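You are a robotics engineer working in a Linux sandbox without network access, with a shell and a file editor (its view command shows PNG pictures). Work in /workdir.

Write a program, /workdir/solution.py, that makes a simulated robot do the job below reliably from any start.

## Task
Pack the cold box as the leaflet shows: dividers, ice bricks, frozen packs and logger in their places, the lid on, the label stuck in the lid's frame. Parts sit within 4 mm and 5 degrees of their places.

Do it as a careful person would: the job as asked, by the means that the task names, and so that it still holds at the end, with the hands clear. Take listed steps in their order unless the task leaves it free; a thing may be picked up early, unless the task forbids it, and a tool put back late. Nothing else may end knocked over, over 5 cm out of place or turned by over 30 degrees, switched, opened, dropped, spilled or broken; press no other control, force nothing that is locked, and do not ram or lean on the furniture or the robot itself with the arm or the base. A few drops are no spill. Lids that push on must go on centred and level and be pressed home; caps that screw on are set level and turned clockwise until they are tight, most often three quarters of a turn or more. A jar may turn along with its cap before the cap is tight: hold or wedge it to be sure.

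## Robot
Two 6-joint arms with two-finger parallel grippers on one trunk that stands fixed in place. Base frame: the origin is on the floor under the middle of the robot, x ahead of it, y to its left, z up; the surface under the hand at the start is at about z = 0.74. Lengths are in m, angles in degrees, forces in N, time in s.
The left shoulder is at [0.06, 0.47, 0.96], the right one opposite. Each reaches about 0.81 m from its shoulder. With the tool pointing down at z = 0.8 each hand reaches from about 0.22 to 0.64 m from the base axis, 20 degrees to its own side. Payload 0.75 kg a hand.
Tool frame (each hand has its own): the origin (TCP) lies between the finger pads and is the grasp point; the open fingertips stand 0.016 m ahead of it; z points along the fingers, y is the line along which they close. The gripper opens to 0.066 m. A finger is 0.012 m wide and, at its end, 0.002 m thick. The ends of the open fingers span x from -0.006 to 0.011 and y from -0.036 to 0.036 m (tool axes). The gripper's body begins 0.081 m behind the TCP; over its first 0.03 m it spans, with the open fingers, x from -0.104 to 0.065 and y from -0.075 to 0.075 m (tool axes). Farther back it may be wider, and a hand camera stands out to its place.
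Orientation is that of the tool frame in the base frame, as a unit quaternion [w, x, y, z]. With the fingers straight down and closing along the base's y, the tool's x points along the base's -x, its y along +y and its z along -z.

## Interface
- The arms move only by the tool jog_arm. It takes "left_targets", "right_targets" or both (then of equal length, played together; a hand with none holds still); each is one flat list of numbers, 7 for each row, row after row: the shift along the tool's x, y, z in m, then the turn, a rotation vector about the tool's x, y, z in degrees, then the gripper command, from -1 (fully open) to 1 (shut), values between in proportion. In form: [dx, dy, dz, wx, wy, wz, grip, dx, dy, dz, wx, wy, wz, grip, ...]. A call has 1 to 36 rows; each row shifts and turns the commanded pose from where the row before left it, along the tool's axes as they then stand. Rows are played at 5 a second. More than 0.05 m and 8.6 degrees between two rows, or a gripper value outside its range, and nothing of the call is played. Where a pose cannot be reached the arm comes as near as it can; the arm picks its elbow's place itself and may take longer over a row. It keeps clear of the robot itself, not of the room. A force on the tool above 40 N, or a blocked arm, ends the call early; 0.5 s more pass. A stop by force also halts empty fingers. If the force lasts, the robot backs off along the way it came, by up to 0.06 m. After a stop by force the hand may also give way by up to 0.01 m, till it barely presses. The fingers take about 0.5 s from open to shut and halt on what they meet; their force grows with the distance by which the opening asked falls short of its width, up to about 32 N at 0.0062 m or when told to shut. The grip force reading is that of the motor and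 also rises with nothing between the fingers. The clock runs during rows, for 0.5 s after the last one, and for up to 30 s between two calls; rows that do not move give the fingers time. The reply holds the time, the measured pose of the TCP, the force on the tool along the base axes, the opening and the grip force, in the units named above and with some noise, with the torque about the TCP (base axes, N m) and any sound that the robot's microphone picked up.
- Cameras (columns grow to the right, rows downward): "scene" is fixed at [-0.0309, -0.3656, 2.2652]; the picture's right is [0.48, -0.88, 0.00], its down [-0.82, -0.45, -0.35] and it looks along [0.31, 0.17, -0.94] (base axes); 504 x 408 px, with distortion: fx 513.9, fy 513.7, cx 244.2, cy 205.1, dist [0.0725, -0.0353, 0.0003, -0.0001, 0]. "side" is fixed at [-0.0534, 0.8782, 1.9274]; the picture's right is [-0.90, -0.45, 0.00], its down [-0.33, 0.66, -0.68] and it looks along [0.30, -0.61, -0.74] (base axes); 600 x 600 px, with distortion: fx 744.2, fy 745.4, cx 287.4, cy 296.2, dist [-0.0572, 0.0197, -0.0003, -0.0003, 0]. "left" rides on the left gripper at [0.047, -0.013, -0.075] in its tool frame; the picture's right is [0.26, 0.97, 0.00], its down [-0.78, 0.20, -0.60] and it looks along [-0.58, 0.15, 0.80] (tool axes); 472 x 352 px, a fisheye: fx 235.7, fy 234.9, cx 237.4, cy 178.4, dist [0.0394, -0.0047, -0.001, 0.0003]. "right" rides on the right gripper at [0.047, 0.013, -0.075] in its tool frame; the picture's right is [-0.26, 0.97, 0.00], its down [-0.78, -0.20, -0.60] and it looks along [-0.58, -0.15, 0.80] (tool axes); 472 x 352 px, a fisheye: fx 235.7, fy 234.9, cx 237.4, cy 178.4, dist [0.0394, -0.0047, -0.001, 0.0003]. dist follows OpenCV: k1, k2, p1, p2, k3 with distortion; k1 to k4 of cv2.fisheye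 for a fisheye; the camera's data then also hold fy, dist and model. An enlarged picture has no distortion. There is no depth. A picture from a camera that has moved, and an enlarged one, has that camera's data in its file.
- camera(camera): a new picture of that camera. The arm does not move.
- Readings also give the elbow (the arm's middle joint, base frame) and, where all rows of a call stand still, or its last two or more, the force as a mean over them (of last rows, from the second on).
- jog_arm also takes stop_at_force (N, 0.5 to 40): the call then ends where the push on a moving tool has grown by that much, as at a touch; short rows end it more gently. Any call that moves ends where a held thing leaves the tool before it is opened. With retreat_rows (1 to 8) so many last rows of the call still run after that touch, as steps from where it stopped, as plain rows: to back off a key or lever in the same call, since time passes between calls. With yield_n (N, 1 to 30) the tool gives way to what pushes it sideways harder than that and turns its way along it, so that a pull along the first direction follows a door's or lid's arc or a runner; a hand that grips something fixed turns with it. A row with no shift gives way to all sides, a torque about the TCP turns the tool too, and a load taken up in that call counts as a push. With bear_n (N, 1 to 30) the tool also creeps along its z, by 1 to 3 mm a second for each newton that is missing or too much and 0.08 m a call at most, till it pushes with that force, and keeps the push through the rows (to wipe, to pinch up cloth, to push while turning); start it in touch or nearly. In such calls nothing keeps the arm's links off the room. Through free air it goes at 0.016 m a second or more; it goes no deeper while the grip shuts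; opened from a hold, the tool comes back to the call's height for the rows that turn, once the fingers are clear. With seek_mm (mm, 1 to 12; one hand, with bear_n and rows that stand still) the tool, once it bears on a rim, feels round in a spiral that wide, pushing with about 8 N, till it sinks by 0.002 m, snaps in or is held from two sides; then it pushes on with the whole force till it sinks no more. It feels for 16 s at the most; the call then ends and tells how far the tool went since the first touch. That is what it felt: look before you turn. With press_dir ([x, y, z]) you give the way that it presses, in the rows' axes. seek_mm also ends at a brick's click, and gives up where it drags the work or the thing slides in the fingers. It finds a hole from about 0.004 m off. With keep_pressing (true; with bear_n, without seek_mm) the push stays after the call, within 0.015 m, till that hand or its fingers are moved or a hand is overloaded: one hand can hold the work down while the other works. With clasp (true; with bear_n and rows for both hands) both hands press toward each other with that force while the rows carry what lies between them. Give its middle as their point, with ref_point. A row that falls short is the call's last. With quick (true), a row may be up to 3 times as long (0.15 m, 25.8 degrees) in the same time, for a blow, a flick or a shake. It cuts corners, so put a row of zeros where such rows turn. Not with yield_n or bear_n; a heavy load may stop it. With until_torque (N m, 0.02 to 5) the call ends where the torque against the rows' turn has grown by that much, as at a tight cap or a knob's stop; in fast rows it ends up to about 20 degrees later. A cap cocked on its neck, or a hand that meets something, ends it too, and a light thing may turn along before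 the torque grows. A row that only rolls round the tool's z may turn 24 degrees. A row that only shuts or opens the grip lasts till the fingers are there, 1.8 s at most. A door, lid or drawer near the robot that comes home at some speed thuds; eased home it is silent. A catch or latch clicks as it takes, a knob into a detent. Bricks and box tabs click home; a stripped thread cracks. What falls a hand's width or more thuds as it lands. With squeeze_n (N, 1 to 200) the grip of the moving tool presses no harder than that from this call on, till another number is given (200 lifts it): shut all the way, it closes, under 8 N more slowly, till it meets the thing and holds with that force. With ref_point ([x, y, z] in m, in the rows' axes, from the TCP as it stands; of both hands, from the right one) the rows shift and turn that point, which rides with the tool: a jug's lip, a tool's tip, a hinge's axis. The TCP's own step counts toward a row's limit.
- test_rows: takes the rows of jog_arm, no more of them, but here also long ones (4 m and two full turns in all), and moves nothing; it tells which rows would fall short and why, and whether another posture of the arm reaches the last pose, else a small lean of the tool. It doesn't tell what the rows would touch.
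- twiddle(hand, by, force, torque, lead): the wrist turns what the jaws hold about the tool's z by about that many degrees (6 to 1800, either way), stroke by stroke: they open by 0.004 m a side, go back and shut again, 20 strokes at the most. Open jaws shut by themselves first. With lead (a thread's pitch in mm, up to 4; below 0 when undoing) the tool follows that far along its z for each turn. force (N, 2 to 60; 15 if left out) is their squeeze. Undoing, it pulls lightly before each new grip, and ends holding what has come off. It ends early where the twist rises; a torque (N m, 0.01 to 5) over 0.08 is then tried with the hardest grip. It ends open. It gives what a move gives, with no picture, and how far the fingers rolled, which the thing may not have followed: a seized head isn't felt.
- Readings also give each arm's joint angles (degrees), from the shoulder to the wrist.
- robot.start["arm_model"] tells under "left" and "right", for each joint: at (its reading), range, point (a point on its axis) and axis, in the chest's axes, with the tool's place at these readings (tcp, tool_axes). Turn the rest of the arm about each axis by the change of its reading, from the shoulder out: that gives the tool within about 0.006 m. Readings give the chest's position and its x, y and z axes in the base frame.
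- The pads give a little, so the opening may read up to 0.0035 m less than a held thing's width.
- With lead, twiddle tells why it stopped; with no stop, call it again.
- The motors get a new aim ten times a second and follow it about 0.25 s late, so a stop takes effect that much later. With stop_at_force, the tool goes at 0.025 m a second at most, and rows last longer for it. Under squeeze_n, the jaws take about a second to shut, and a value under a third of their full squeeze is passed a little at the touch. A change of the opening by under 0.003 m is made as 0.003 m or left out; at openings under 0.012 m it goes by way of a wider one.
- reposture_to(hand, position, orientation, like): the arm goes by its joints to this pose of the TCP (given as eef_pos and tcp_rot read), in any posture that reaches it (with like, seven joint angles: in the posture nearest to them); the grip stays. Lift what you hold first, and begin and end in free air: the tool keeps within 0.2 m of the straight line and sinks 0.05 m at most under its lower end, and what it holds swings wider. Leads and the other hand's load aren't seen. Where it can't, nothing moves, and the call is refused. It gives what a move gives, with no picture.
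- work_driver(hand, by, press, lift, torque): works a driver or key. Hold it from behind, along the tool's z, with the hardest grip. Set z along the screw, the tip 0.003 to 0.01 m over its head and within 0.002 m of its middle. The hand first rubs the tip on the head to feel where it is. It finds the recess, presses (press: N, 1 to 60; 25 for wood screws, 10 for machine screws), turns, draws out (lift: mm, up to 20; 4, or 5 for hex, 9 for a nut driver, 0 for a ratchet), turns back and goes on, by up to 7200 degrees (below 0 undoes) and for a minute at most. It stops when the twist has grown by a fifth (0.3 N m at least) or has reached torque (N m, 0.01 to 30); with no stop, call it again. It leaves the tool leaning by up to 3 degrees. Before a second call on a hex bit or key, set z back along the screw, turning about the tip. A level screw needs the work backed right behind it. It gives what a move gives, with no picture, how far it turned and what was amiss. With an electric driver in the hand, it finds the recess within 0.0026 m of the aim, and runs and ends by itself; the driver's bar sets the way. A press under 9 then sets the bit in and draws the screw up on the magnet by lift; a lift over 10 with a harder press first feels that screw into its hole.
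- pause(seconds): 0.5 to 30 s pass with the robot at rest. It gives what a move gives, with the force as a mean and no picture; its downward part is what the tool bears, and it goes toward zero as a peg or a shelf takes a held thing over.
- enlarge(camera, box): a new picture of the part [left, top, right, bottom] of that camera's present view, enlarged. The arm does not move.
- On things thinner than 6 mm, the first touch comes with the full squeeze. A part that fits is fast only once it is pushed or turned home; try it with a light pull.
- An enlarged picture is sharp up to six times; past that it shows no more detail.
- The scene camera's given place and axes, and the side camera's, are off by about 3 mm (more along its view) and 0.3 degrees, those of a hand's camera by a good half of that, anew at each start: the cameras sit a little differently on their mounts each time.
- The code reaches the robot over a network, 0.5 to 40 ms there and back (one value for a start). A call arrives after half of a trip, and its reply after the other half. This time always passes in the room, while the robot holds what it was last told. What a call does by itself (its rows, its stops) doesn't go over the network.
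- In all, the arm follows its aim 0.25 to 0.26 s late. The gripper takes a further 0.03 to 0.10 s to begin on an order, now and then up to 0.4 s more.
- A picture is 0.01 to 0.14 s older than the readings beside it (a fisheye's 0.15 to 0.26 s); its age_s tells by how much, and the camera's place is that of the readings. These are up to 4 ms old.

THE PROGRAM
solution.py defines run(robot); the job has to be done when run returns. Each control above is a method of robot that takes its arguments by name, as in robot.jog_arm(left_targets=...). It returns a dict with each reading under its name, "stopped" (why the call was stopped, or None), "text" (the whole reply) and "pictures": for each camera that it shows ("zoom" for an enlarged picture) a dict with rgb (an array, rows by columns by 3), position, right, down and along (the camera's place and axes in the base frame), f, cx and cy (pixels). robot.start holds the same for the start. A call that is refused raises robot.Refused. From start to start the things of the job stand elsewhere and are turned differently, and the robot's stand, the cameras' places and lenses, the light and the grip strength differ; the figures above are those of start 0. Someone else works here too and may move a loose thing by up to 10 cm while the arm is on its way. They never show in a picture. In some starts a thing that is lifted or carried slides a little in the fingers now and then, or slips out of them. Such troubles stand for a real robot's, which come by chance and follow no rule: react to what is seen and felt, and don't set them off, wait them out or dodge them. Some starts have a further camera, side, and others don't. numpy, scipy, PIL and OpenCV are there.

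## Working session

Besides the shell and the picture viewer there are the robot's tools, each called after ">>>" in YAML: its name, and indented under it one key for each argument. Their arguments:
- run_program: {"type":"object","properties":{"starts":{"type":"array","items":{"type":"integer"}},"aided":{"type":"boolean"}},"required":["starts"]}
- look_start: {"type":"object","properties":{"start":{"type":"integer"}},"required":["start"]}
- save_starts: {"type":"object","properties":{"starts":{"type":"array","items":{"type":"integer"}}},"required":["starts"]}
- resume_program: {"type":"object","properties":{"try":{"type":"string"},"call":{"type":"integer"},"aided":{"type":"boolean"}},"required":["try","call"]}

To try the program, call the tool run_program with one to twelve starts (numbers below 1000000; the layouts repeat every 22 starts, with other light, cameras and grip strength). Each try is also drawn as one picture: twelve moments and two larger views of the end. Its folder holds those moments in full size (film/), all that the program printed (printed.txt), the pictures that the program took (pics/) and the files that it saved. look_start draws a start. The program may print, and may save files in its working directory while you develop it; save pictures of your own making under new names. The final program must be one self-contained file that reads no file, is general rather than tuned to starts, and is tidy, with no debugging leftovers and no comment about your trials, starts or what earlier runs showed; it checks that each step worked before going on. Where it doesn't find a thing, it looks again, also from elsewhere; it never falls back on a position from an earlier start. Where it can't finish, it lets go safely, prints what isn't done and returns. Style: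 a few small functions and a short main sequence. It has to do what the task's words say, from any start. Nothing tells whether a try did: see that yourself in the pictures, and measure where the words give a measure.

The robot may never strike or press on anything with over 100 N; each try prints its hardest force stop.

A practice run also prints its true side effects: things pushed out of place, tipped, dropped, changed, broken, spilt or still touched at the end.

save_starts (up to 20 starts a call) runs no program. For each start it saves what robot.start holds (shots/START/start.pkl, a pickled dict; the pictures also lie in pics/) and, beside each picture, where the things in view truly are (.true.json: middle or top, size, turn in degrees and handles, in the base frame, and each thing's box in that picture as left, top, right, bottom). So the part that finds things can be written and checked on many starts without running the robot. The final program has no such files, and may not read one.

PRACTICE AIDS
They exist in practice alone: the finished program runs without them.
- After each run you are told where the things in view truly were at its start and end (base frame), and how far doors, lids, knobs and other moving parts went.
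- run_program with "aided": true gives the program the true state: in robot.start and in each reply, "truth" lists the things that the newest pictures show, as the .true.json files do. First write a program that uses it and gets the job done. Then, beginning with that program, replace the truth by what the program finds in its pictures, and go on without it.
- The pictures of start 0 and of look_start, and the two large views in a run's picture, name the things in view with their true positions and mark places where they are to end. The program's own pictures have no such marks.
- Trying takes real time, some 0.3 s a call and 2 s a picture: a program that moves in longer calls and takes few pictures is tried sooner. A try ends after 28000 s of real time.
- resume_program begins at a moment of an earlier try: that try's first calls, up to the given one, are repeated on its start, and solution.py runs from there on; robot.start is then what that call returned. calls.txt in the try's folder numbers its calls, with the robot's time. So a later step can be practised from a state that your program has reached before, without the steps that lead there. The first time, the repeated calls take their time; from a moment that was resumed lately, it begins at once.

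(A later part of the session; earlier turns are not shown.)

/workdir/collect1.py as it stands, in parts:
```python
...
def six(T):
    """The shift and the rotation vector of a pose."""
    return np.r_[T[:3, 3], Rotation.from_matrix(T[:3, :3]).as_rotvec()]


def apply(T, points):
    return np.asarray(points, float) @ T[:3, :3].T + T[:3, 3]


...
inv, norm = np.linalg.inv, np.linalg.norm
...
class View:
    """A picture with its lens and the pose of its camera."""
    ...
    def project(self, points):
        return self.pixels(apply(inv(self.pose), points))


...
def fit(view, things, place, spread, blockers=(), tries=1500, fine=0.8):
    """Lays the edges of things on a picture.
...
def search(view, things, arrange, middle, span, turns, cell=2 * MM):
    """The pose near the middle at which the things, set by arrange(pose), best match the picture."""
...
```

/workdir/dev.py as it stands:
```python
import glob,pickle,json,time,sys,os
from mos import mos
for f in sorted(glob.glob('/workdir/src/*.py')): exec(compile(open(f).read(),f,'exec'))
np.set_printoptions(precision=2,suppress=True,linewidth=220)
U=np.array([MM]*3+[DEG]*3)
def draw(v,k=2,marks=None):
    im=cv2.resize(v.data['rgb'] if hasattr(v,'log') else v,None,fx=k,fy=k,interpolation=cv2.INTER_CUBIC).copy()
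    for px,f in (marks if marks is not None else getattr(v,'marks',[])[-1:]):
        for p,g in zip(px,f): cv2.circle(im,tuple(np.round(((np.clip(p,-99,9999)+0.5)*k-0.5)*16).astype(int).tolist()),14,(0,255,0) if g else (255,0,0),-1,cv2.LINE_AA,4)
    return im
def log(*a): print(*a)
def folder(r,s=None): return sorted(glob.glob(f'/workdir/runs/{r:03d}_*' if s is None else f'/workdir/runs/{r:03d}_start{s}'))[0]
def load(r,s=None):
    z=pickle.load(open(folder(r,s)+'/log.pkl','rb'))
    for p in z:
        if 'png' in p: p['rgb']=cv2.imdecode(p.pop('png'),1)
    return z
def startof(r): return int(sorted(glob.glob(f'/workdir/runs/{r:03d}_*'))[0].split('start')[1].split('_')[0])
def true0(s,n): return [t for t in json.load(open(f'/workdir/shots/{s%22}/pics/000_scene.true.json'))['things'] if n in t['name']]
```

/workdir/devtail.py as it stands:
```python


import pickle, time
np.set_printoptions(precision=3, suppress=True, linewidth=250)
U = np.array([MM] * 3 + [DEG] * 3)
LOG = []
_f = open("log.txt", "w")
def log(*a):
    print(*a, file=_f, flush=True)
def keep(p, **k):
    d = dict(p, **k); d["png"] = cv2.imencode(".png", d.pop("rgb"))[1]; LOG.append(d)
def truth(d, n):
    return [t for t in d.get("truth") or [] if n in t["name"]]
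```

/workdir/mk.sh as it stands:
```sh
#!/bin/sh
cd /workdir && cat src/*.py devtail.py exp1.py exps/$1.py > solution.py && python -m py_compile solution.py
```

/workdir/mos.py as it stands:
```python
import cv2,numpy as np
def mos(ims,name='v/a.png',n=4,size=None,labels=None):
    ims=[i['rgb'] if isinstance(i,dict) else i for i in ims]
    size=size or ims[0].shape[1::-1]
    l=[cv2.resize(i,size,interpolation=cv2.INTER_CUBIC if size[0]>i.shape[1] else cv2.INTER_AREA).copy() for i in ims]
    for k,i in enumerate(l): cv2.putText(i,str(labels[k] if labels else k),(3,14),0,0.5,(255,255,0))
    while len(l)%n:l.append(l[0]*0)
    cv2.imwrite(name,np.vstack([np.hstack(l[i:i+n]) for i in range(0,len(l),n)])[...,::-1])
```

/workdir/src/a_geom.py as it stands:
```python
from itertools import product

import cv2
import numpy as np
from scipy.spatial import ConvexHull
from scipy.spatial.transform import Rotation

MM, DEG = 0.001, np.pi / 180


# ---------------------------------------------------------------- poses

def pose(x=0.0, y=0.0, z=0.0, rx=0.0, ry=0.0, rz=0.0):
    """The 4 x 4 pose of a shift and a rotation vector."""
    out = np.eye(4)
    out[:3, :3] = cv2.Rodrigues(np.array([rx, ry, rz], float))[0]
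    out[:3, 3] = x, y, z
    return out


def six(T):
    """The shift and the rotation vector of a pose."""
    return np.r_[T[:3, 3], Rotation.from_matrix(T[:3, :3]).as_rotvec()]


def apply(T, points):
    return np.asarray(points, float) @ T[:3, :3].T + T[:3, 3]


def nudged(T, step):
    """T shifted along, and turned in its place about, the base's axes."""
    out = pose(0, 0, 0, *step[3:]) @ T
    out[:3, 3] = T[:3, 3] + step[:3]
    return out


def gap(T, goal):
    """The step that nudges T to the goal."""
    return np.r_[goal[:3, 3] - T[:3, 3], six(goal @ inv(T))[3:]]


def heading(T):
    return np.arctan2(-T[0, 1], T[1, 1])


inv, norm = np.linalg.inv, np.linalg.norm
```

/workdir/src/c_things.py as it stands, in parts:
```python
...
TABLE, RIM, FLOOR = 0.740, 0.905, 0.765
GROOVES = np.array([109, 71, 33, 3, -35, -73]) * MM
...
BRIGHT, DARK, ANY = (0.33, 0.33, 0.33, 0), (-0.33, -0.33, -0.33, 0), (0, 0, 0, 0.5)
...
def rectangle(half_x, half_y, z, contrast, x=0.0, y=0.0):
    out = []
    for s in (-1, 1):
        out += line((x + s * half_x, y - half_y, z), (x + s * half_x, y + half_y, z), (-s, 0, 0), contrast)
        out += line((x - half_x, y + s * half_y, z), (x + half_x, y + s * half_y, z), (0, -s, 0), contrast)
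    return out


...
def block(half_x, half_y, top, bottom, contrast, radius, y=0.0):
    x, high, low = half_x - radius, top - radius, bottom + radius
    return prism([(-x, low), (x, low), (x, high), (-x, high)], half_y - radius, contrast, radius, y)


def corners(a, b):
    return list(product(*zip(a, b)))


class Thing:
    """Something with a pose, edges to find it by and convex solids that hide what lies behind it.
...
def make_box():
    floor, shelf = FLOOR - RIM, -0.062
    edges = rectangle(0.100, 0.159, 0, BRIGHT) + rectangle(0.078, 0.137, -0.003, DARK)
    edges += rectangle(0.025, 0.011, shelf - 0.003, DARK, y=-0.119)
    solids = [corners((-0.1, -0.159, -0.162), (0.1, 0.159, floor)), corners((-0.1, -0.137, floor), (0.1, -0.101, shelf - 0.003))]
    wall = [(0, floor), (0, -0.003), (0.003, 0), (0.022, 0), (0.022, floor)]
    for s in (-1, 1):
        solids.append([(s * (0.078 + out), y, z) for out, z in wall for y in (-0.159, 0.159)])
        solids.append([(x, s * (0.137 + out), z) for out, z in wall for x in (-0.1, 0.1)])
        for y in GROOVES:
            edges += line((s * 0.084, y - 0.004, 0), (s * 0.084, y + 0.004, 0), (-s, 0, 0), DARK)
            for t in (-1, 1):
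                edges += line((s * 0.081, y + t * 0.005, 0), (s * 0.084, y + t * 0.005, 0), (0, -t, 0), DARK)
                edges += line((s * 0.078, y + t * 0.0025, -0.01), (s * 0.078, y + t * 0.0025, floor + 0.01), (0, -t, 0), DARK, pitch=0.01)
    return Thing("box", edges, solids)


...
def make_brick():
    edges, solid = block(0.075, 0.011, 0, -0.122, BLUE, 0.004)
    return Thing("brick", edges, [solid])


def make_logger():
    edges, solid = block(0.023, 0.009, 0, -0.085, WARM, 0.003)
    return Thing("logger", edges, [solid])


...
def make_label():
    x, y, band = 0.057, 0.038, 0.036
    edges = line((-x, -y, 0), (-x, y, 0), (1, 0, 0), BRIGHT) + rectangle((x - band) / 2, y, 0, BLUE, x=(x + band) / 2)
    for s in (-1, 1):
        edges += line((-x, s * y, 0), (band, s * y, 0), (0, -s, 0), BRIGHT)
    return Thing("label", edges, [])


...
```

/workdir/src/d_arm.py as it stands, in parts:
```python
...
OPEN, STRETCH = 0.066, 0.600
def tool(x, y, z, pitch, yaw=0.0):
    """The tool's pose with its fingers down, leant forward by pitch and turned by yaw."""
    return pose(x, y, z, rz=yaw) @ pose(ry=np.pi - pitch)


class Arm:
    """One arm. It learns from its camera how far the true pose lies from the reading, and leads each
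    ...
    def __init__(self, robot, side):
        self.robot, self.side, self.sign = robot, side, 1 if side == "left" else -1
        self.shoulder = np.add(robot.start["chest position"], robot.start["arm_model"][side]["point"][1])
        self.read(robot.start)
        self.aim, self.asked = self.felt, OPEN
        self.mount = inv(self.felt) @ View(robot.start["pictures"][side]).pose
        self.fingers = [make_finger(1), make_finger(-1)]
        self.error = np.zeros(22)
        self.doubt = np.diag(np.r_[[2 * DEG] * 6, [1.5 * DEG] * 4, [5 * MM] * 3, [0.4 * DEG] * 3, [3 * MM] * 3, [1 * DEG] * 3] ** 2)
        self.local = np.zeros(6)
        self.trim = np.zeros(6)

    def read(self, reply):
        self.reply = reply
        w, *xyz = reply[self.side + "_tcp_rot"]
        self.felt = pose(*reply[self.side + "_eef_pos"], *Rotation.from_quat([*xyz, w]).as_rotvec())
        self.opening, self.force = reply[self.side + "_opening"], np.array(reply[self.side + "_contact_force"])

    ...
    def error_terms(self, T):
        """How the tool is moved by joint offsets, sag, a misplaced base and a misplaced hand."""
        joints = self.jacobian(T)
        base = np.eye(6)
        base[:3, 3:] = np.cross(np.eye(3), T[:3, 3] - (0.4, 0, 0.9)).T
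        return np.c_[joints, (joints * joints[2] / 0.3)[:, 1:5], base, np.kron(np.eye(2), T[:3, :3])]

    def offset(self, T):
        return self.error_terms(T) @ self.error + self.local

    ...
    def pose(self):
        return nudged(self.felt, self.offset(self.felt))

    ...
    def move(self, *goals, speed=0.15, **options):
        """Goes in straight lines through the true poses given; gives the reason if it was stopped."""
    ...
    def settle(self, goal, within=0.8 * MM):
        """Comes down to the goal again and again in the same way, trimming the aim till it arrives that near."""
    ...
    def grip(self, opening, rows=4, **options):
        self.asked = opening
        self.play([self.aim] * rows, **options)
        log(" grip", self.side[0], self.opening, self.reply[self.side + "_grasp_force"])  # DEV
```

View /workdir/v/a.png

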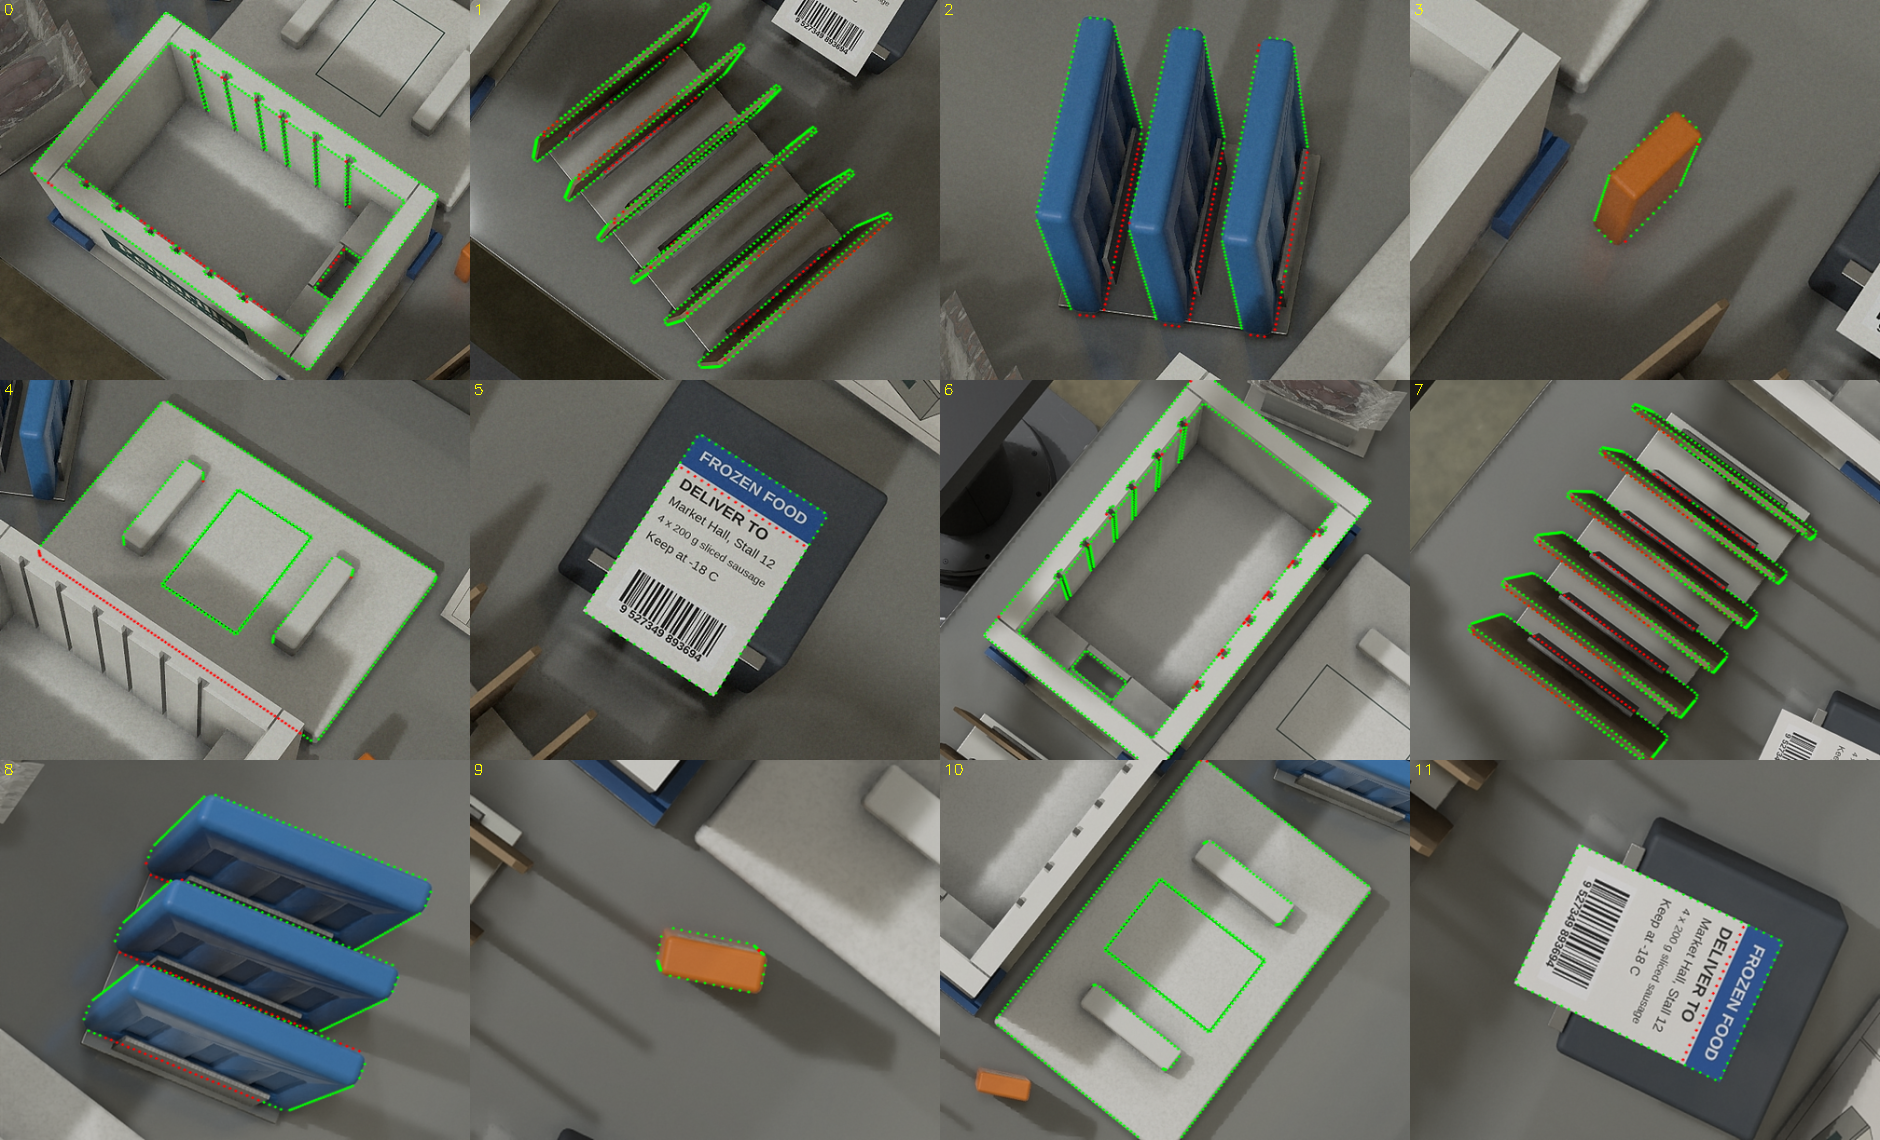

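```bash
cd /workdir && python - <<'EOF'
s=open('src/c_things.py').read()
s=s.replace("0.057, 0.038, 0.036","0.057, 0.038, 0.0342").replace("BLUE, 0.004)","BLUE, 0.006)")
open('src/c_things.py','w').write(s)
s=open('src/a_geom.py').read()
s=s.replace("from scipy.spatial import","from scipy.linalg import block_diag\nfrom scipy.spatial import")
open('src/a_geom.py','w').write(s)
s=open('src/d_arm.py').read()
s=s.replace("        self.trim = np.zeros(6)\n","        self.trim = np.zeros(6)\n        self.hold = None\n")
s=s.replace("        self.read(robot.start)\n","        self.held = None\n        self.read(robot.start)\n")
s+='''
    def picture(self, box=None):
        if box is None:
            view = View(self.robot.camera(camera=self.side)["pictures"][self.side])
        else:
            view = View(self.robot.enlarge(camera=self.side, box=[int(v) for v in box])["pictures"]["zoom"])
        return view

    def place(self, view=None):
        """Puts what rides on the hand where the hand is."""
        hand = self.pose
        for finger, side in zip(self.fingers, (1, -1)):
            finger.pose = hand @ pose(y=side * self.opening / 2)
        if self.held:
            self.held.pose = hand @ self.hold
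        if view:
            view.pose = hand @ self.mount

    def find_mount(self, view):
        """Finds from the fingertips how the camera sits on the hand."""
        given = self.mount

        def place(step):
            self.mount = nudged(given, step)
            self.place(view)

        return fit(view, self.fingers, place, [2.5 * MM] * 3 + [0.15 * DEG] * 3)

    def locate(self, view, things, loose=None, slack=np.zeros(6), blockers=()):
        """Finds the hand's true pose among the things, and that of one loose thing; gives the fit's scores."""
        terms = self.error_terms(self.felt)
        noise = np.diag(np.r_[[1.2 * MM] * 3, [0.3 * DEG] * 3] ** 2)
        prior = terms @ self.doubt @ terms.T + noise
        was = self.hold if loose is self.held else loose and loose.pose

        def place(step):
            self.local = step[:6]
            if loose and loose is self.held:
                self.hold = was @ pose(*step[6:])
            elif loose:
                loose.pose = was @ pose(*step[6:])
            self.place(view)

        spread = block_diag(np.linalg.cholesky(prior), np.diag(slack))
        step, covariance, scores = fit(view, things, place, spread, [*self.fingers, *blockers])
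        gain = self.doubt @ terms.T @ inv(prior)
        self.error = self.error + gain @ step[:6]
        self.doubt = self.doubt - gain @ (prior - covariance[:6, :6]) @ gain.T
        self.local = step[:6] - terms @ gain @ step[:6]
        log("  loc", self.side[0], np.round(step[:6] / U, 1), "sd", np.round(np.sqrt(np.diag(covariance))[:6] / U, 1), "off", np.round(self.offset(self.felt) / U, 1), loose and np.round(step[6:] / U, 1), " ".join(f"{t.name[:2]}{s:.2f}/{h:.0f}" for t, (s, h) in zip(things, scores) if h > 8))  # DEV
        return dict(zip(things, scores))
'''
open('src/d_arm.py','w').write(s)
EOF
cat >> dev.py <<'EOF'
class Fake:
    def __init__(s,n): s.start=pickle.load(open(f'/workdir/shots/{n}/start.pkl','rb'))
EOF
cat > t3.py <<'EOF'
from dev import *
W=pickle.load(open('W.pkl','rb'))
K=dict(box=(make_box,1,0),divider=(make_divider,6,0.04),brick=(make_brick,3,0.058),logger=(make_logger,1,0),lid=(make_lid,1,0),label=(make_label,1,0))
def world(s):
    out=[]
    for n,(mk,c,p) in K.items():
        for i in range(c):
            t=mk();t.pose=W[s][n]@pose(y=p*(i-(c-1)/2));out.append(t)
    return out
if __name__=='__main__':
  ims=[];V={}
  for s in map(int,sys.argv[1:]):
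    z=load(10,s);th=world(s);print(s)
    for side in('left','right'):
        a=Arm(Fake(s),side)
        for i,p in enumerate([p for p in z if p['cam']==side and p['tag']!='fing']):
            a.felt,a.opening=p['felt'],p['op'];v=View(p)
            if i==0: u,C,sc=a.find_mount(v);print('mount',u/U,np.array(sc)[:,0])
            t0=time.time();a.locate(v,th)
            ims.append(draw(v,2));V.setdefault(s,[]).append((p,v.pose))
  print(time.time()-t0)
  pickle.dump(V,open('V.pkl','wb'))
  mos(ims[:13],n=4,size=(472,352))
EOF
python t3.py 0 2 3 | cut -c1-215
```

```text
0
mount [-0.03  1.44 -0.57 -0.01 -0.   -0.01] [1. 1.]
  loc l [-5.3 -0.7  3.   0.2 -0.   2.9] sd [0.1 0.3 0.3 0.1 0.1 0.1] off [-5.3 -0.7  3.   0.2 -0.   2.9] None bo0.76/327 br0.93/39 br0.94/16 li0.98/63
  loc l [ 2.  -1.1  1.6 -0.3  0.1  0. ] sd [0.4 0.4 0.4 0.1 0.1 0.1] off [-3.3 -1.7  4.1 -0.7  0.1  2.9] None bo0.87/297 br0.90/62 br0.58/38 li0.87/111
  loc l [ 1.9 -0.6  0.3  0.4  0.4  0.1] sd [0.4 0.4 0.2 0.1 0.1 0.1] off [-2.8 -1.1  3.4 -1.6  0.4  2.7] None bo0.86/343 br0.62/29 br0.51/26 br0.98/59 lo0.78/21 li0.90/93 la0.33/18
  loc l [-5.3 -1.7 -1.7  0.   0.3 -0.4] sd [2.3 1.3 2.6 0.3 0.4 0.3] off [-7.7 -3.1  1.8 -0.9 -0.1  2.6] None br0.29/13 br0.31/17 br0.43/22
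  loc l [ 0.   1.   0.2 -0.8 -0.2  0. ] sd [0.7 0.5 0.6 0.2 0.2 0.1] off [-5.7 -0.5  2.5 -1.6 -0.4  2.9] None bo0.78/53 br0.70/39 br0.67/84 br0.69/87
  loc l [ 0.1 -3.8 -0.3  0.6  0.4  0.6] sd [0.9 0.3 0.3 0.1 0.2 0.1] off [-7.2 -5.   2.5 -0.3  0.5  3.3] None br0.95/37 br0.78/56 br0.87/82 li0.73/109
  loc l [-0.  -1.4 -1.5  0.3  0.2  0.7] sd [0.2 0.3 0.2 0.1 0.1 0.1] off [-6.1 -4.2  1.5 -0.5  0.5  3.6] None bo0.77/10 br0.58/54 br0.47/54 br0.85/52 li0.80/238
mount [-0.73 -1.71 -1.19  0.02 -0.01 -0.01] [1. 1.]
  loc r [-2.1 -5.8  2.5 -2.9 -1.   2.8] sd [0.1 0.2 0.2 0.1 0.1 0. ] off [-2.1 -5.8  2.5 -2.9 -1.   2.8] None bo0.78/317 di0.63/39 di0.64/49 di0.61/57 di0.64/70 di0.69/91 di0.67/116 lo0.92/11 li0.94/72
  loc r [ 1.7 -0.3 -0.3  0.  -0.   0. ] sd [0.4 0.2 0.3 0.1 0.1 0.1] off [-0.5 -5.6  2.3 -3.2 -0.9  2.4] None bo0.92/273 di0.68/36 di0.67/46 di0.67/57 di0.67/62 di0.70/70 di0.57/82 lo0.98/51 li0.85/120 la1.00/59
  loc r [ 1.3  0.3 -0.1 -0.2  0.4 -0.3] sd [0.4 0.4 0.2 0.1 0.1 0.1] off [ 0.1 -3.6  5.8 -3.5 -1.3  0.9] None bo0.83/326 di0.65/13 br0.88/46 br0.91/41 br0.94/31 li0.84/91 la0.97/112
  loc r [-2.9  1.1  2.4 -0.1  0.   0.6] sd [0.4 0.1 0.3 0.1 0.1 0.1] off [-3.3 -3.5  3.1 -3.7 -1.   3.1] None bo0.91/10 di0.62/62 di0.64/88 di0.65/80 di0.71/109 di0.67/122 di0.82/139 lo0.35/23 li0.48/41 la0.80/64
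  loc r [ 3.7  2.3 -1.4  0.8  0.7  0.6] sd [1.2 0.2 0.2 0.1 0.1 0.1] off [-6.3  2.4 -2.7 -2.5  2.   4.2] None di0.71/129 di0.72/127 di0.50/60 di0.66/44 di0.65/31 di0.70/21 la0.86/87
  loc r [ 0.2 -0.3 -1.1 -0.  -0.1  0.1] sd [0.4 0.3 0.3 0.1 0.2 0.1] off [-5.1 -1.6 -2.2 -3.7  0.6  3.4] None lo0.59/39 li0.72/103 la0.79/87
2
mount [ 1.72 -1.11 -0.48  0.01  0.01 -0.  ] [1. 1.]
  loc l [-3.1 -1.7  2.  -0.4  2.7  1. ] sd [0.1 0.3 0.2 0.1 0.1 0.1] off [-3.1 -1.7  2.  -0.4  2.7  1. ] None bo0.81/356 br1.00/38 li0.93/67
  loc l [ 0.6 -0.3  0.   0.   0.3  0.1] sd [0.4 0.4 0.3 0.1 0.1 0.1] off [-2.2 -1.8  1.  -0.6  2.9  1.2] None bo0.86/304 br0.93/68 br0.55/28 br0.72/33 li0.95/140
  loc l [ 2.6 -0.  -0.5  0.5  0.3  0. ] sd [0.4 0.3 0.2 0.1 0.1 0.1] off [ 1.5  0.5 -2.5 -0.1  3.2  1.2] None bo0.87/357 br0.80/39 br0.78/42 br0.98/61 li0.90/122 la0.90/52
  loc l [-3.  -0.2  0.7  0.   0.1 -0. ] sd [1.9 1.3 2.5 0.3 0.4 0.3] off [-6.4 -2.4  1.6 -1.1  2.   2.2] None br0.63/19 br0.42/34 li0.71/10
  loc l [-0.1 -0.5 -1.  -0.1 -0.2  0.1] sd [0.4 0.3 0.4 0.2 0.1 0.1] off [-3.9  0.2 -0.4 -0.4  2.3  2.5] None bo0.82/81 br0.75/94 br0.89/112 br0.69/87 li0.60/15
  loc l [-0.  -2.4 -0.1  0.4  0.1  0.3] sd [0.9 0.4 0.3 0.2 0.2 0.1] off [-4.7 -1.7  0.6 -0.9  1.9  2.6] None br0.97/29 br0.67/48 br1.00/90 li0.75/45
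  loc l [ 0.4 -0.6 -1.2 -0.1  0.1  0.1] sd [0.2 0.2 0.2 0.1 0.1 0.1] off [-3.1 -0.7 -1.3 -1.1  2.4  2.1] None br0.99/87 br0.60/72 br0.88/59 li0.75/176
mount [-0.31  2.03 -4.57 -0.   -0.01 -0.01] [1. 1.]
  loc r [-4.   0.9  4.   2.8  1.  -3.9] sd [0.2 0.2 0.2 0.1 0.1 0.1] off [-4.   0.9  4.   2.8  1.  -3.9] None bo0.77/322 di0.47/25 di0.59/47 di0.73/80 di0.65/62 di0.65/50 di0.62/30
  loc r [-0.8  0.8  1.9  0.1 -1.4  0.2] sd [0.4 0.2 0.2 0.  0.1 0. ] off [-5.   1.   4.9  3.4 -0.4 -3.4] None bo0.93/379 di0.74/17 di0.72/43 di0.68/79 di0.58/97 di0.60/104 di0.59/127 lo1.00/27 li0.95/125
  loc r [-4.5  2.7  0.9  0.5 -0.2  0.6] sd [0.4 0.3 0.2 0.1 0.1 0.1] off [-7.6  1.5  4.7  4.7  0.4 -1.8] None bo0.82/354 di0.66/27 di0.81/65 br0.92/48 br0.94/46 br0.97/31 li0.88/91 la0.97/111
  loc r [-3.4  0.3 -0.   0.4 -0.2 -0. ] sd [0.3 0.2 0.2 0.1 0.1 0.1] off [-8.4  1.7  2.   4.2 -0.9 -3.1] None bo0.89/55 di0.76/64 di0.74/67 di0.75/69 di0.61/93 di0.59/126 di0.91/177 lo1.00/30 la0.84/96
  loc r [ 3.  -3.7  1.4 -0.5 -0.6  0.2] sd [0.7 0.4 0.3 0.1 0.2 0.1] off [-3.1 -1.6  2.7  3.5 -2.1 -2.8] None di0.77/145 di0.70/123 di0.57/69 di0.72/67 di0.69/64 di0.77/64 lo0.57/23 li0.89/40
  loc r [-4.2 -3.6 -2.4 -0.4 -0.5 -0.3] sd [0.5 0.4 0.4 0.1 0.2 0.1] off [-3.2 -3.7  4.7  2.3 -0.5 -4.2] None lo0.67/44 li0.75/173 la0.75/24
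3
mount [-0.36  0.6   0.46 -0.    0.   -0.01] [1. 1.]
  loc l [ 4.4 -5.3  5.4  0.8 -4.6 -3.3] sd [0.1 0.3 0.2 0.1 0.1 0.1] off [ 4.4 -5.3  5.4  0.8 -4.6 -3.3] None bo0.72/305 br0.90/56 li0.99/70
  loc l [ 0.5 -2.3  1.6 -0.3  0.3 -0.2] sd [0.4 0.3 0.3 0.1 0.1 0.1] off [ 5.  -8.2  9.3  1.  -4.3 -3.5] None bo0.80/309 br0.77/72 br0.90/47 br0.73/52 li0.78/119 la0.49/18
  loc l [-0.  -0.2  0.8  0.   0.3 -0.1] sd [0.5 0.4 0.3 0.1 0.1 0.1] off [ -2.7 -10.6  13.7   0.9  -4.1  -3.4] None bo0.80/280 br0.95/62 br0.89/56 br1.00/64 li0.85/94 la0.43/32
  loc l [0.4 3.3 2.5 0.6 0.6 0.1] sd [2.7 1.8 2.1 0.3 0.4 0.4] off [10.   2.8 10.1  4.4 -2.3 -4.2] None br0.84/16 br0.53/19 br0.54/55 li0.68/13
  loc l [-3.9 -0.  -2.6  0.  -0.1 -0. ] sd [0.4 0.8 0.6 0.1 0.1 0.2] off [  2.9 -10.1   9.    1.5  -3.7  -5.1] None bo0.82/94 br0.90/77 br0.60/57 br0.58/55 li0.63/55
  loc l [ 1.3 -1.6 -1.5  0.6  0.5  0.3] sd [0.8 0.5 0.3 0.2 0.2 0.1] off [ 8.6 -8.9 10.   3.5 -2.6 -4.1] None br0.93/38 br0.75/63 br0.79/74 li0.94/17
  loc l [ 0.2  0.2 -1.4  0.4  0.1  0.1] sd [0.5 0.4 0.4 0.2 0.2 0.1] off [ 5.6 -7.2  9.5  3.5 -3.3 -2.9] None br0.76/71 br0.50/55 br0.73/53 li0.98/48
mount [-1.24  2.03  2.19 -0.02  0.   -0.01] [1. 1.]
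  loc r [4.5 0.7 0.4 0.6 3.1 0.9] sd [0.1 0.2 0.3 0.1 0.1 0. ] off [4.5 0.7 0.4 0.6 3.1 0.9] None bo0.74/287 di0.62/40 di0.72/68 di0.72/95 di0.72/86 di0.66/57 li0.82/70
  loc r [ 0.8 -0.  -1.6 -0.2  0.1  0.2] sd [0.4 0.2 0.2 0.1 0.1 0.1] off [ 5.4  0.2 -1.9  0.2  3.1  0.9] None bo0.96/308 di0.71/29 di0.69/54 di0.68/75 di0.62/92 di0.57/113 lo0.92/24 li0.94/147 la1.00/41
  loc r [ 3.2 -1.2 -1.9 -0.8  0.2 -0.1] sd [0.3 0.3 0.2 0.1 0.1 0.1] off [10.4 -3.4 -6.3 -1.7  3.3  0.3] None bo0.83/355 di0.68/13 di0.70/32 br1.00/58 br0.93/67 br0.82/91 li0.91/102 la0.95/106
  loc r [-2.4 -0.7 -2.4 -0.1  0.1 -0.4] sd [0.3 0.1 0.2 0.1 0.1 0.1] off [ 0.6 -3.  -2.9 -0.2  2.8 -1. ] None bo0.79/15 di0.78/73 di0.73/77 di0.72/82 di0.72/123 di0.58/113 di0.86/154 lo0.83/25 la0.80/88
  loc r [ 3.5 -0.3 -1.4  0.3 -0.2  0. ] sd [1.  0.4 0.3 0.1 0.2 0.1] off [ 1.7  2.8 -2.6  1.1  1.6 -0.6] None di0.76/139 di0.70/120 di0.59/63 di0.68/51 di0.67/39 di0.68/27
  loc r [ 0.5 -0.5 -1.  -0.2  0.1 -0.1] sd [0.4 0.2 0.2 0.1 0.1 0.1] off [ 4.4 -4.7 -3.5  0.   2.6 -0.8] None di0.83/10 di0.71/24 di0.71/42 di0.71/67 lo0.98/65 li0.91/21 la0.86/57
0.10271883010864258
```

View /workdir/v/a.png

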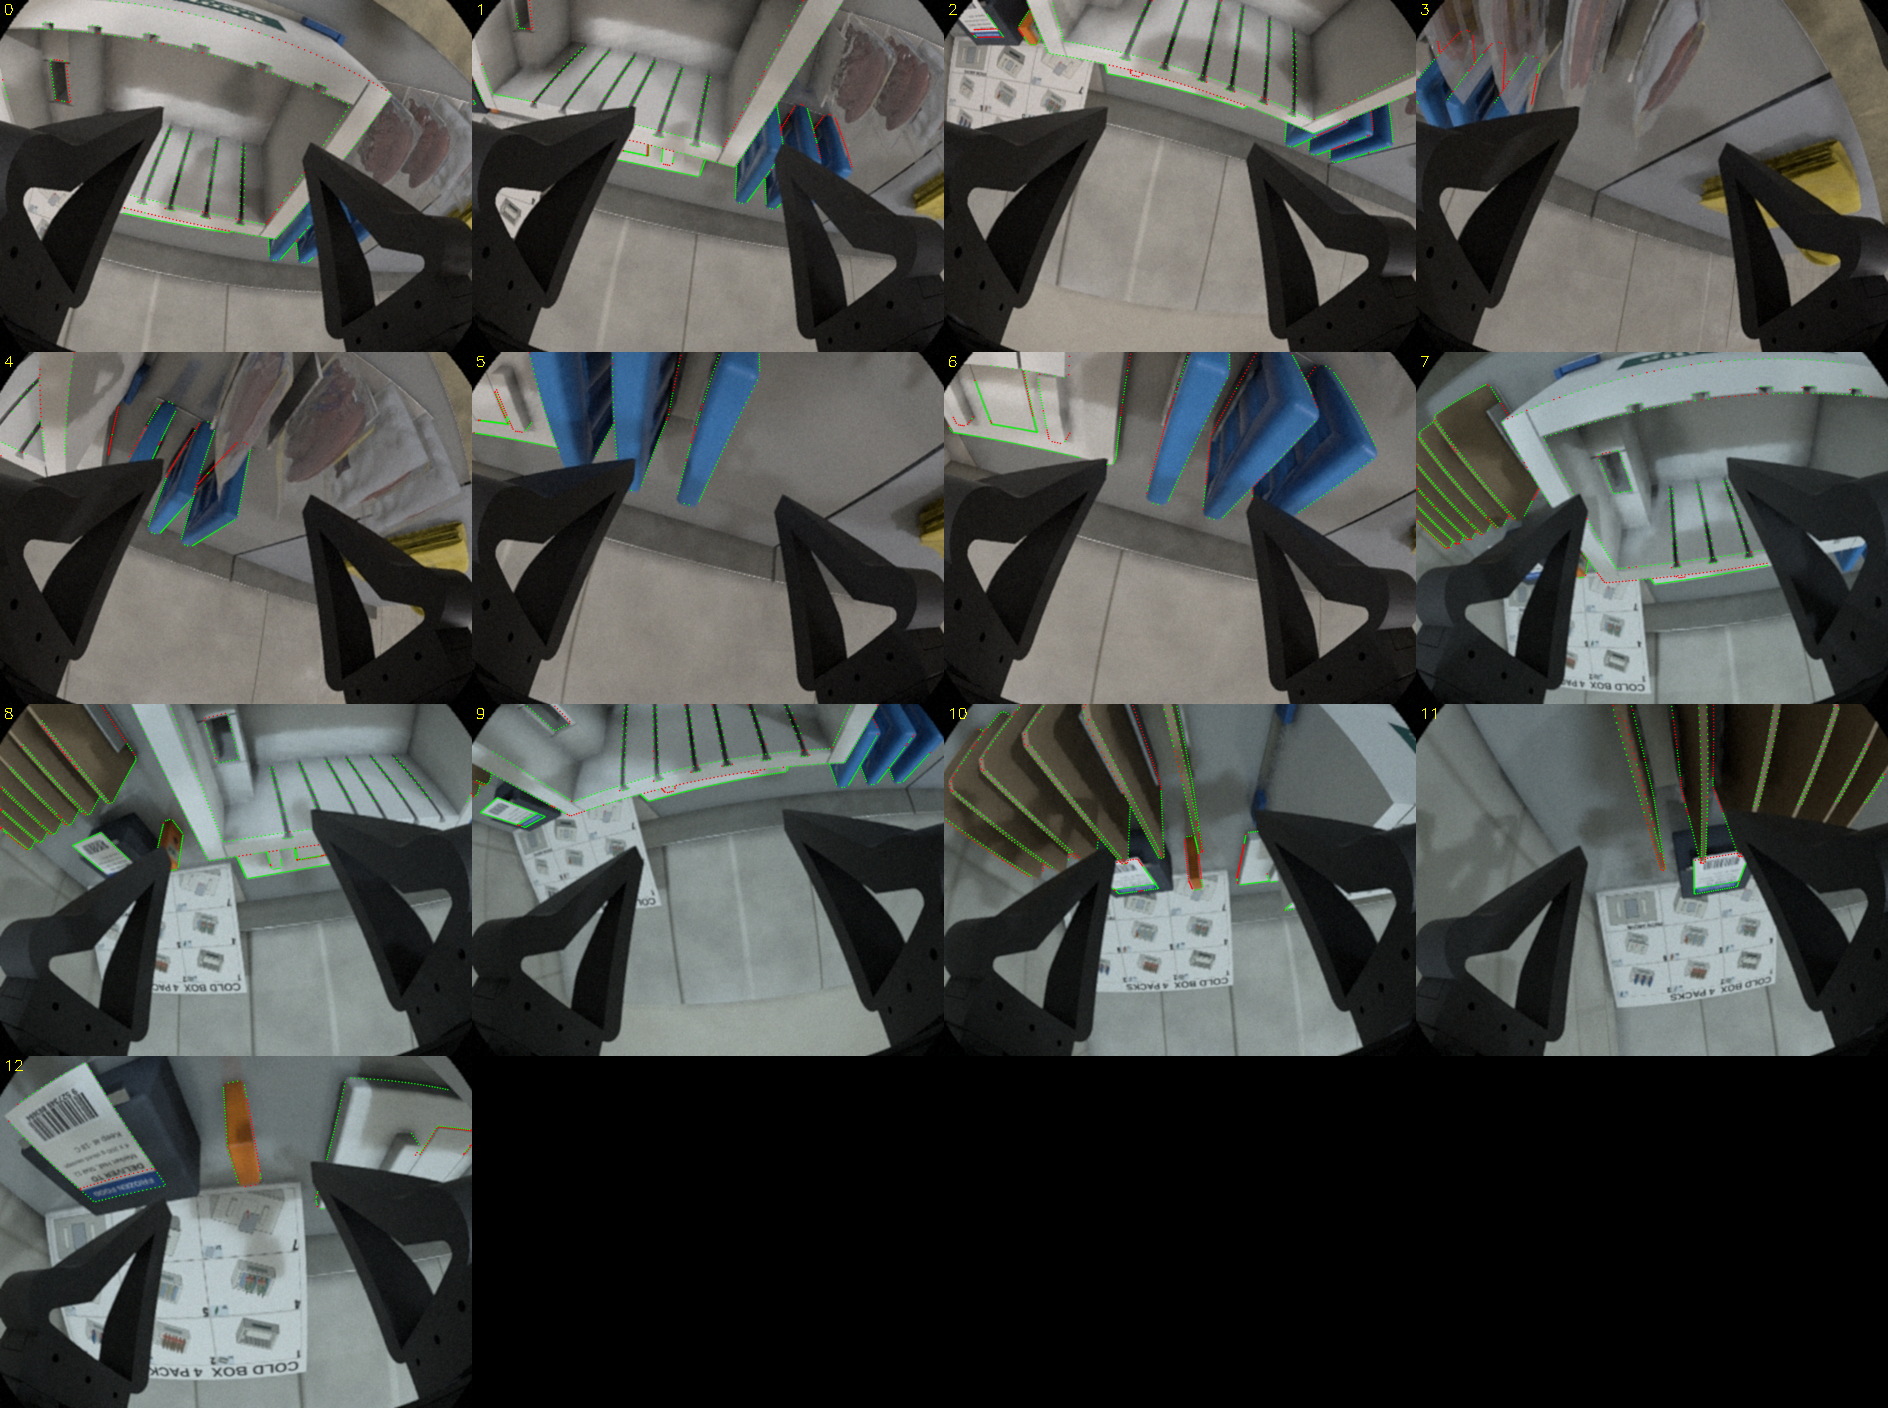

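```bash
cd /workdir && python - <<'EOF'
s=open('src/c_things.py').read()
s=s.replace("rectangle(0.100, 0.159, 0, BRIGHT)","rectangle(0.100, 0.159, 0, ANY)")
a=s.index("def make_logger")
s=s[:a]+'''def make_pack():
    edges, solid = block(0.075, 0.002, 0, -0.128, ANY, 0.0)
    return Thing("pack", edges, [solid + corners((-0.05, -0.015, -0.01), (0.035, 0.015, -0.118))], 0.01)


'''+s[a:]
open('src/c_things.py','w').write(s)
s=open('src/d_arm.py').read()
s=s.replace('''        return dict(zip(things, scores))''','''        note(view, self, things)  # DEV
        return dict(zip(things, scores))''')
s=s.replace('''            view = View(self.robot.camera(camera=self.side)["pictures"][self.side])''','''            view = View(seen(self.robot.camera(camera=self.side))["pictures"][self.side])''')
open('src/d_arm.py','w').write(s)
EOF
cat >> devtail.py <<'EOF'
LAST = {}
def seen(reply):
    LAST["truth"] = reply.get("truth"); return reply
def note(view, arm=None, things=(), tag=None):
    k = dict(cam=arm.side, felt=arm.felt, op=arm.opening, hand=arm.pose, t=arm.reply["t"]) if arm else dict(cam="scene")
    keep(view.data, tag=tag or LAST.get("tag", ""), marks=getattr(view, "marks", [])[-1:], pose=view.pose, truth=LAST.get("truth"), things=[(t.name, t.pose) for t in things], **k)
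    log("  pic", len(LOG) - 1)
def step(*a):
    LAST["tag"] = " ".join(map(str, a)); log("##", *a)
def tru(thing, box):
    at = apply(pose(0.415, -0.015, RIM) @ inv(box.pose) @ thing.pose, (0, 0, -dict(divider=0.055, brick=0.061, pack=0.064, logger=0.0425, lid=0.003).get(thing.name, 0)))
    ts = truth(LAST, thing.name)
    if ts:
        t = min(ts, key=lambda t: norm(at - t["centre"]))
        log("  TRUE", t["centre"], t["yaw"], t["tilt"], t["foot_top_z"], "est-true", np.round((at - t["centre"]) / MM, 1), "rot", np.round(six(inv(box.pose) @ thing.pose)[3:] / DEG, 1))
EOF
cat >> dev.py <<'EOF'
def note(*a,**k): pass
def show(r,s,idx,name='v/a.png',n=4,size=(472,352),marks=True):
    z=load(r,s);idx=[i for i in idx if i<len(z)]
    mos([draw(z[i]['rgb'],2,z[i].get('marks',[]) if marks else []) for i in idx],name,n=n,size=size,labels=[f"{i} {z[i]['cam'][0]} {z[i]['tag']}" for i in idx])
EOF
cat > src/e_scene.py <<'EOF'


# ---------------------------------------------------------------- the table as the scene camera shows it

# For each kind: its model, their number, their spacing, the height of their tops and the side of the table.
KINDS = {
    "box": (make_box, 1, 0, RIM, 0),
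    "lid": (make_lid, 1, 0, TABLE + 0.028, 0),
    "divider": (make_divider, 6, 0.040, TABLE + 0.114, -1),
    "brick": (make_brick, 3, 0.058, TABLE + 0.126, 1),
    "pack": (make_pack, 4, 0.064, TABLE + 0.132, 1),
    "logger": (make_logger, 1, 0, TABLE + 0.085, -1),
    "label": (make_label, 1, 0, TABLE + 0.075, -1),
}


def close_up(robot, middle, half, camera="scene"):
    wide = View(robot.start["pictures"][camera])
    at, reach = wide.project(middle), half / norm(middle - wide.pose[:3, 3]) * wide.data["f"] * wide.size / wide.size[1]
    box = np.r_[np.maximum(at - reach, 0), np.minimum(at + reach, wide.size)]
    return View(seen(robot.enlarge(camera=camera, box=[int(v) for v in box]))["pictures"]["zoom"])


def survey(robot, row, others):
    """Finds a row of like things; tells whether it did."""
    _, _, spacing, top, side = KINDS[row[0].name]

    def arrange(T):
        for i, thing in enumerate(row):
            thing.pose = T @ pose(y=spacing * (i - (len(row) - 1) / 2))

    middle = np.array([0.52, 0.32 * side, top])
    turns = np.arange(-45, 46, 3) if side else np.arange(-15, 16, 1.5)
    rough = search(close_up(robot, middle, 0.29), row, arrange, middle, 0.21, turns * DEG, 3 * MM)
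    size = np.hypot(abs(row[0].edges[:, 0]).max(), abs(row[0].edges[:, 1]).max() + spacing * (len(row) - 1) / 2)
    view = close_up(robot, rough[:3, 3] - (0, 0, 0.03), max(size + 0.015, 0.09))
    scores = fit(view, row, lambda u: arrange(rough @ pose(u[0], u[1], rz=u[2])), [3 * MM, 3 * MM, 2 * DEG], others, 300, 1.0)[2]
    log("survey", row[0].name, np.round(six(row[0].pose) / U, 1), np.array(scores)[:, 0]); note(view, None, row, row[0].name)  # DEV
    return min(scores)[0] > 0.4
EOF
cat > exps/ins1.py <<'EOF'
def main(robot):
    L, R = Arm(robot, "left"), Arm(robot, "right")
    for a in (L, R): a.move(tool(0.15, 0.17 * a.sign, 1.03, 40 * DEG))
    rows, world = {}, []
    for n, (mk, c, *_) in KINDS.items():
        rows[n] = [mk() for _ in range(c)]
        if n != "pack": survey(robot, rows[n], world)
        world += rows[n]
    box = rows["box"][0]; B = box.pose
    for t, q in zip(rows["pack"], truth(robot.start, "pack")[::-1]):
        t.pose = B @ inv(pose(0.415, -0.015, RIM)) @ pose(*q["centre"][:2], 0.872, rz=(q["yaw"] + 90) * DEG)
    def look(a, t=None, slack=np.zeros(6)):
        a.locate(a.picture(), world, t, np.array(slack) * U)
        if t: tru(t, box)
    def up(T, z=1.04):
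        T = T.copy(); T[2, 3] = max(T[2, 3], z); return T
    def watch(a):
        a.asked = OPEN; a.move(up(a.pose), B @ tool(0, 0.25 * a.sign, 0.17, 50 * DEG, -90 * a.sign * DEG))
    for a in (L, R):
        a.move(B @ tool(-0.06, 0.06 * a.sign, 0.07, 10 * DEG)); v = a.picture(); a.find_mount(v); a.locate(v, world)
        watch(a); look(a)
    def job(a, o, t, y, pitch, depth, thick, height, low):
        step(t.name, y); watch(o)
        g = tool(-0.016 * np.sin(pitch) + 0.0036 * np.cos(pitch) + 0.002, 0, -depth, pitch)
        pre = t.pose @ g @ pose(z=-0.07)
        a.asked = OPEN; a.move(up(a.pose, 0.98), up(pre, 0.98), pre); look(a, t, [2, 2, 1, 1, 0.3, 1])
        a.asked = thick + 0.024; a.move(t.pose @ g @ pose(z=-0.035), t.pose @ g, speed=0.06)
        a.grip(0); a.held, a.hold = t, inv(a.pose) @ t.pose
        e = six(g @ a.hold); log("  in hand", e / U); a.hold = inv(g) @ pose(*(e * [1, 0, 1, 0, 1, 0]))
        a.move(pose(z=0.07) @ a.pose, speed=0.08); a.place()
        aim = lambda h: B @ pose(0, y, height + h) @ inv(a.hold)
        a.move(up(a.pose, aim(0.02)[2, 3]), aim(0.02), aim(0.008)); 
        look(a, t, [2, 1, 2, 1.5, 1.5, 1]); look(o, t, [4, 0.3, 4, 0.1, 4, 0.1]); a.hold = inv(a.pose) @ t.pose; log("  in hand", six(g @ a.hold) / U)
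        a.settle(aim(0.005)); look(a, t, [1, 0.5, 1, 0.5, 0.5, 0.5])
        a.move(aim(-0.015), speed=0.03); a.place(); look(o, t, [4, 0.3, 4, 0.1, 4, 0.1])
        a.move(aim(-0.05), speed=0.04); a.place(); look(o, t, [4, 0.3, 4, 0.1, 4, 0.1])
        end = aim(0); end[2, 3] = low
        a.move(end, speed=0.05); a.place(); look(o, t, [4, 0.3, 4, 0.1, 4, 0.1])
        a.grip(thick + 0.008); log(a.reply["text"][-200:]); a.held = None; t.pose = B @ pose(0, y, FLOOR + height - RIM)
        a.move(up(a.pose, 0.97)); look(o, t, [2, 1, 4, 1, 1, 1])
    D = rows["divider"]
    job(R, L, D[5], GROOVES[5], 25 * DEG, 0.004, 0.004, 0.11, 0.877)
    job(R, L, D[4], GROOVES[3], 40 * DEG, 0.004, 0.004, 0.11, 0.892)
    job(R, L, D[3], GROOVES[2], 45 * DEG, 0.010, 0.004, 0.11, 0.895)
    job(R, L, D[2], GROOVES[4], 30 * DEG, 0.0, 0.004, 0.11, 0.880)
    job(L, R, rows["brick"][0], 0.018, 45 * DEG, 0.006, 0.022, 0.122, 0.897)
    job(L, R, rows["brick"][1], 0.124, 35 * DEG, 0.004, 0.022, 0.122, 0.926)
    job(L, R, rows["pack"][0], -0.016, 42 * DEG, 0.012, 0.03, 0.128, 0.897)
    job(L, R, rows["pack"][3], 0.056, 30 * DEG, 0.012, 0.03, 0.128, 0.897)
EOF
./mk.sh ins1
```

```text
(no output)
```

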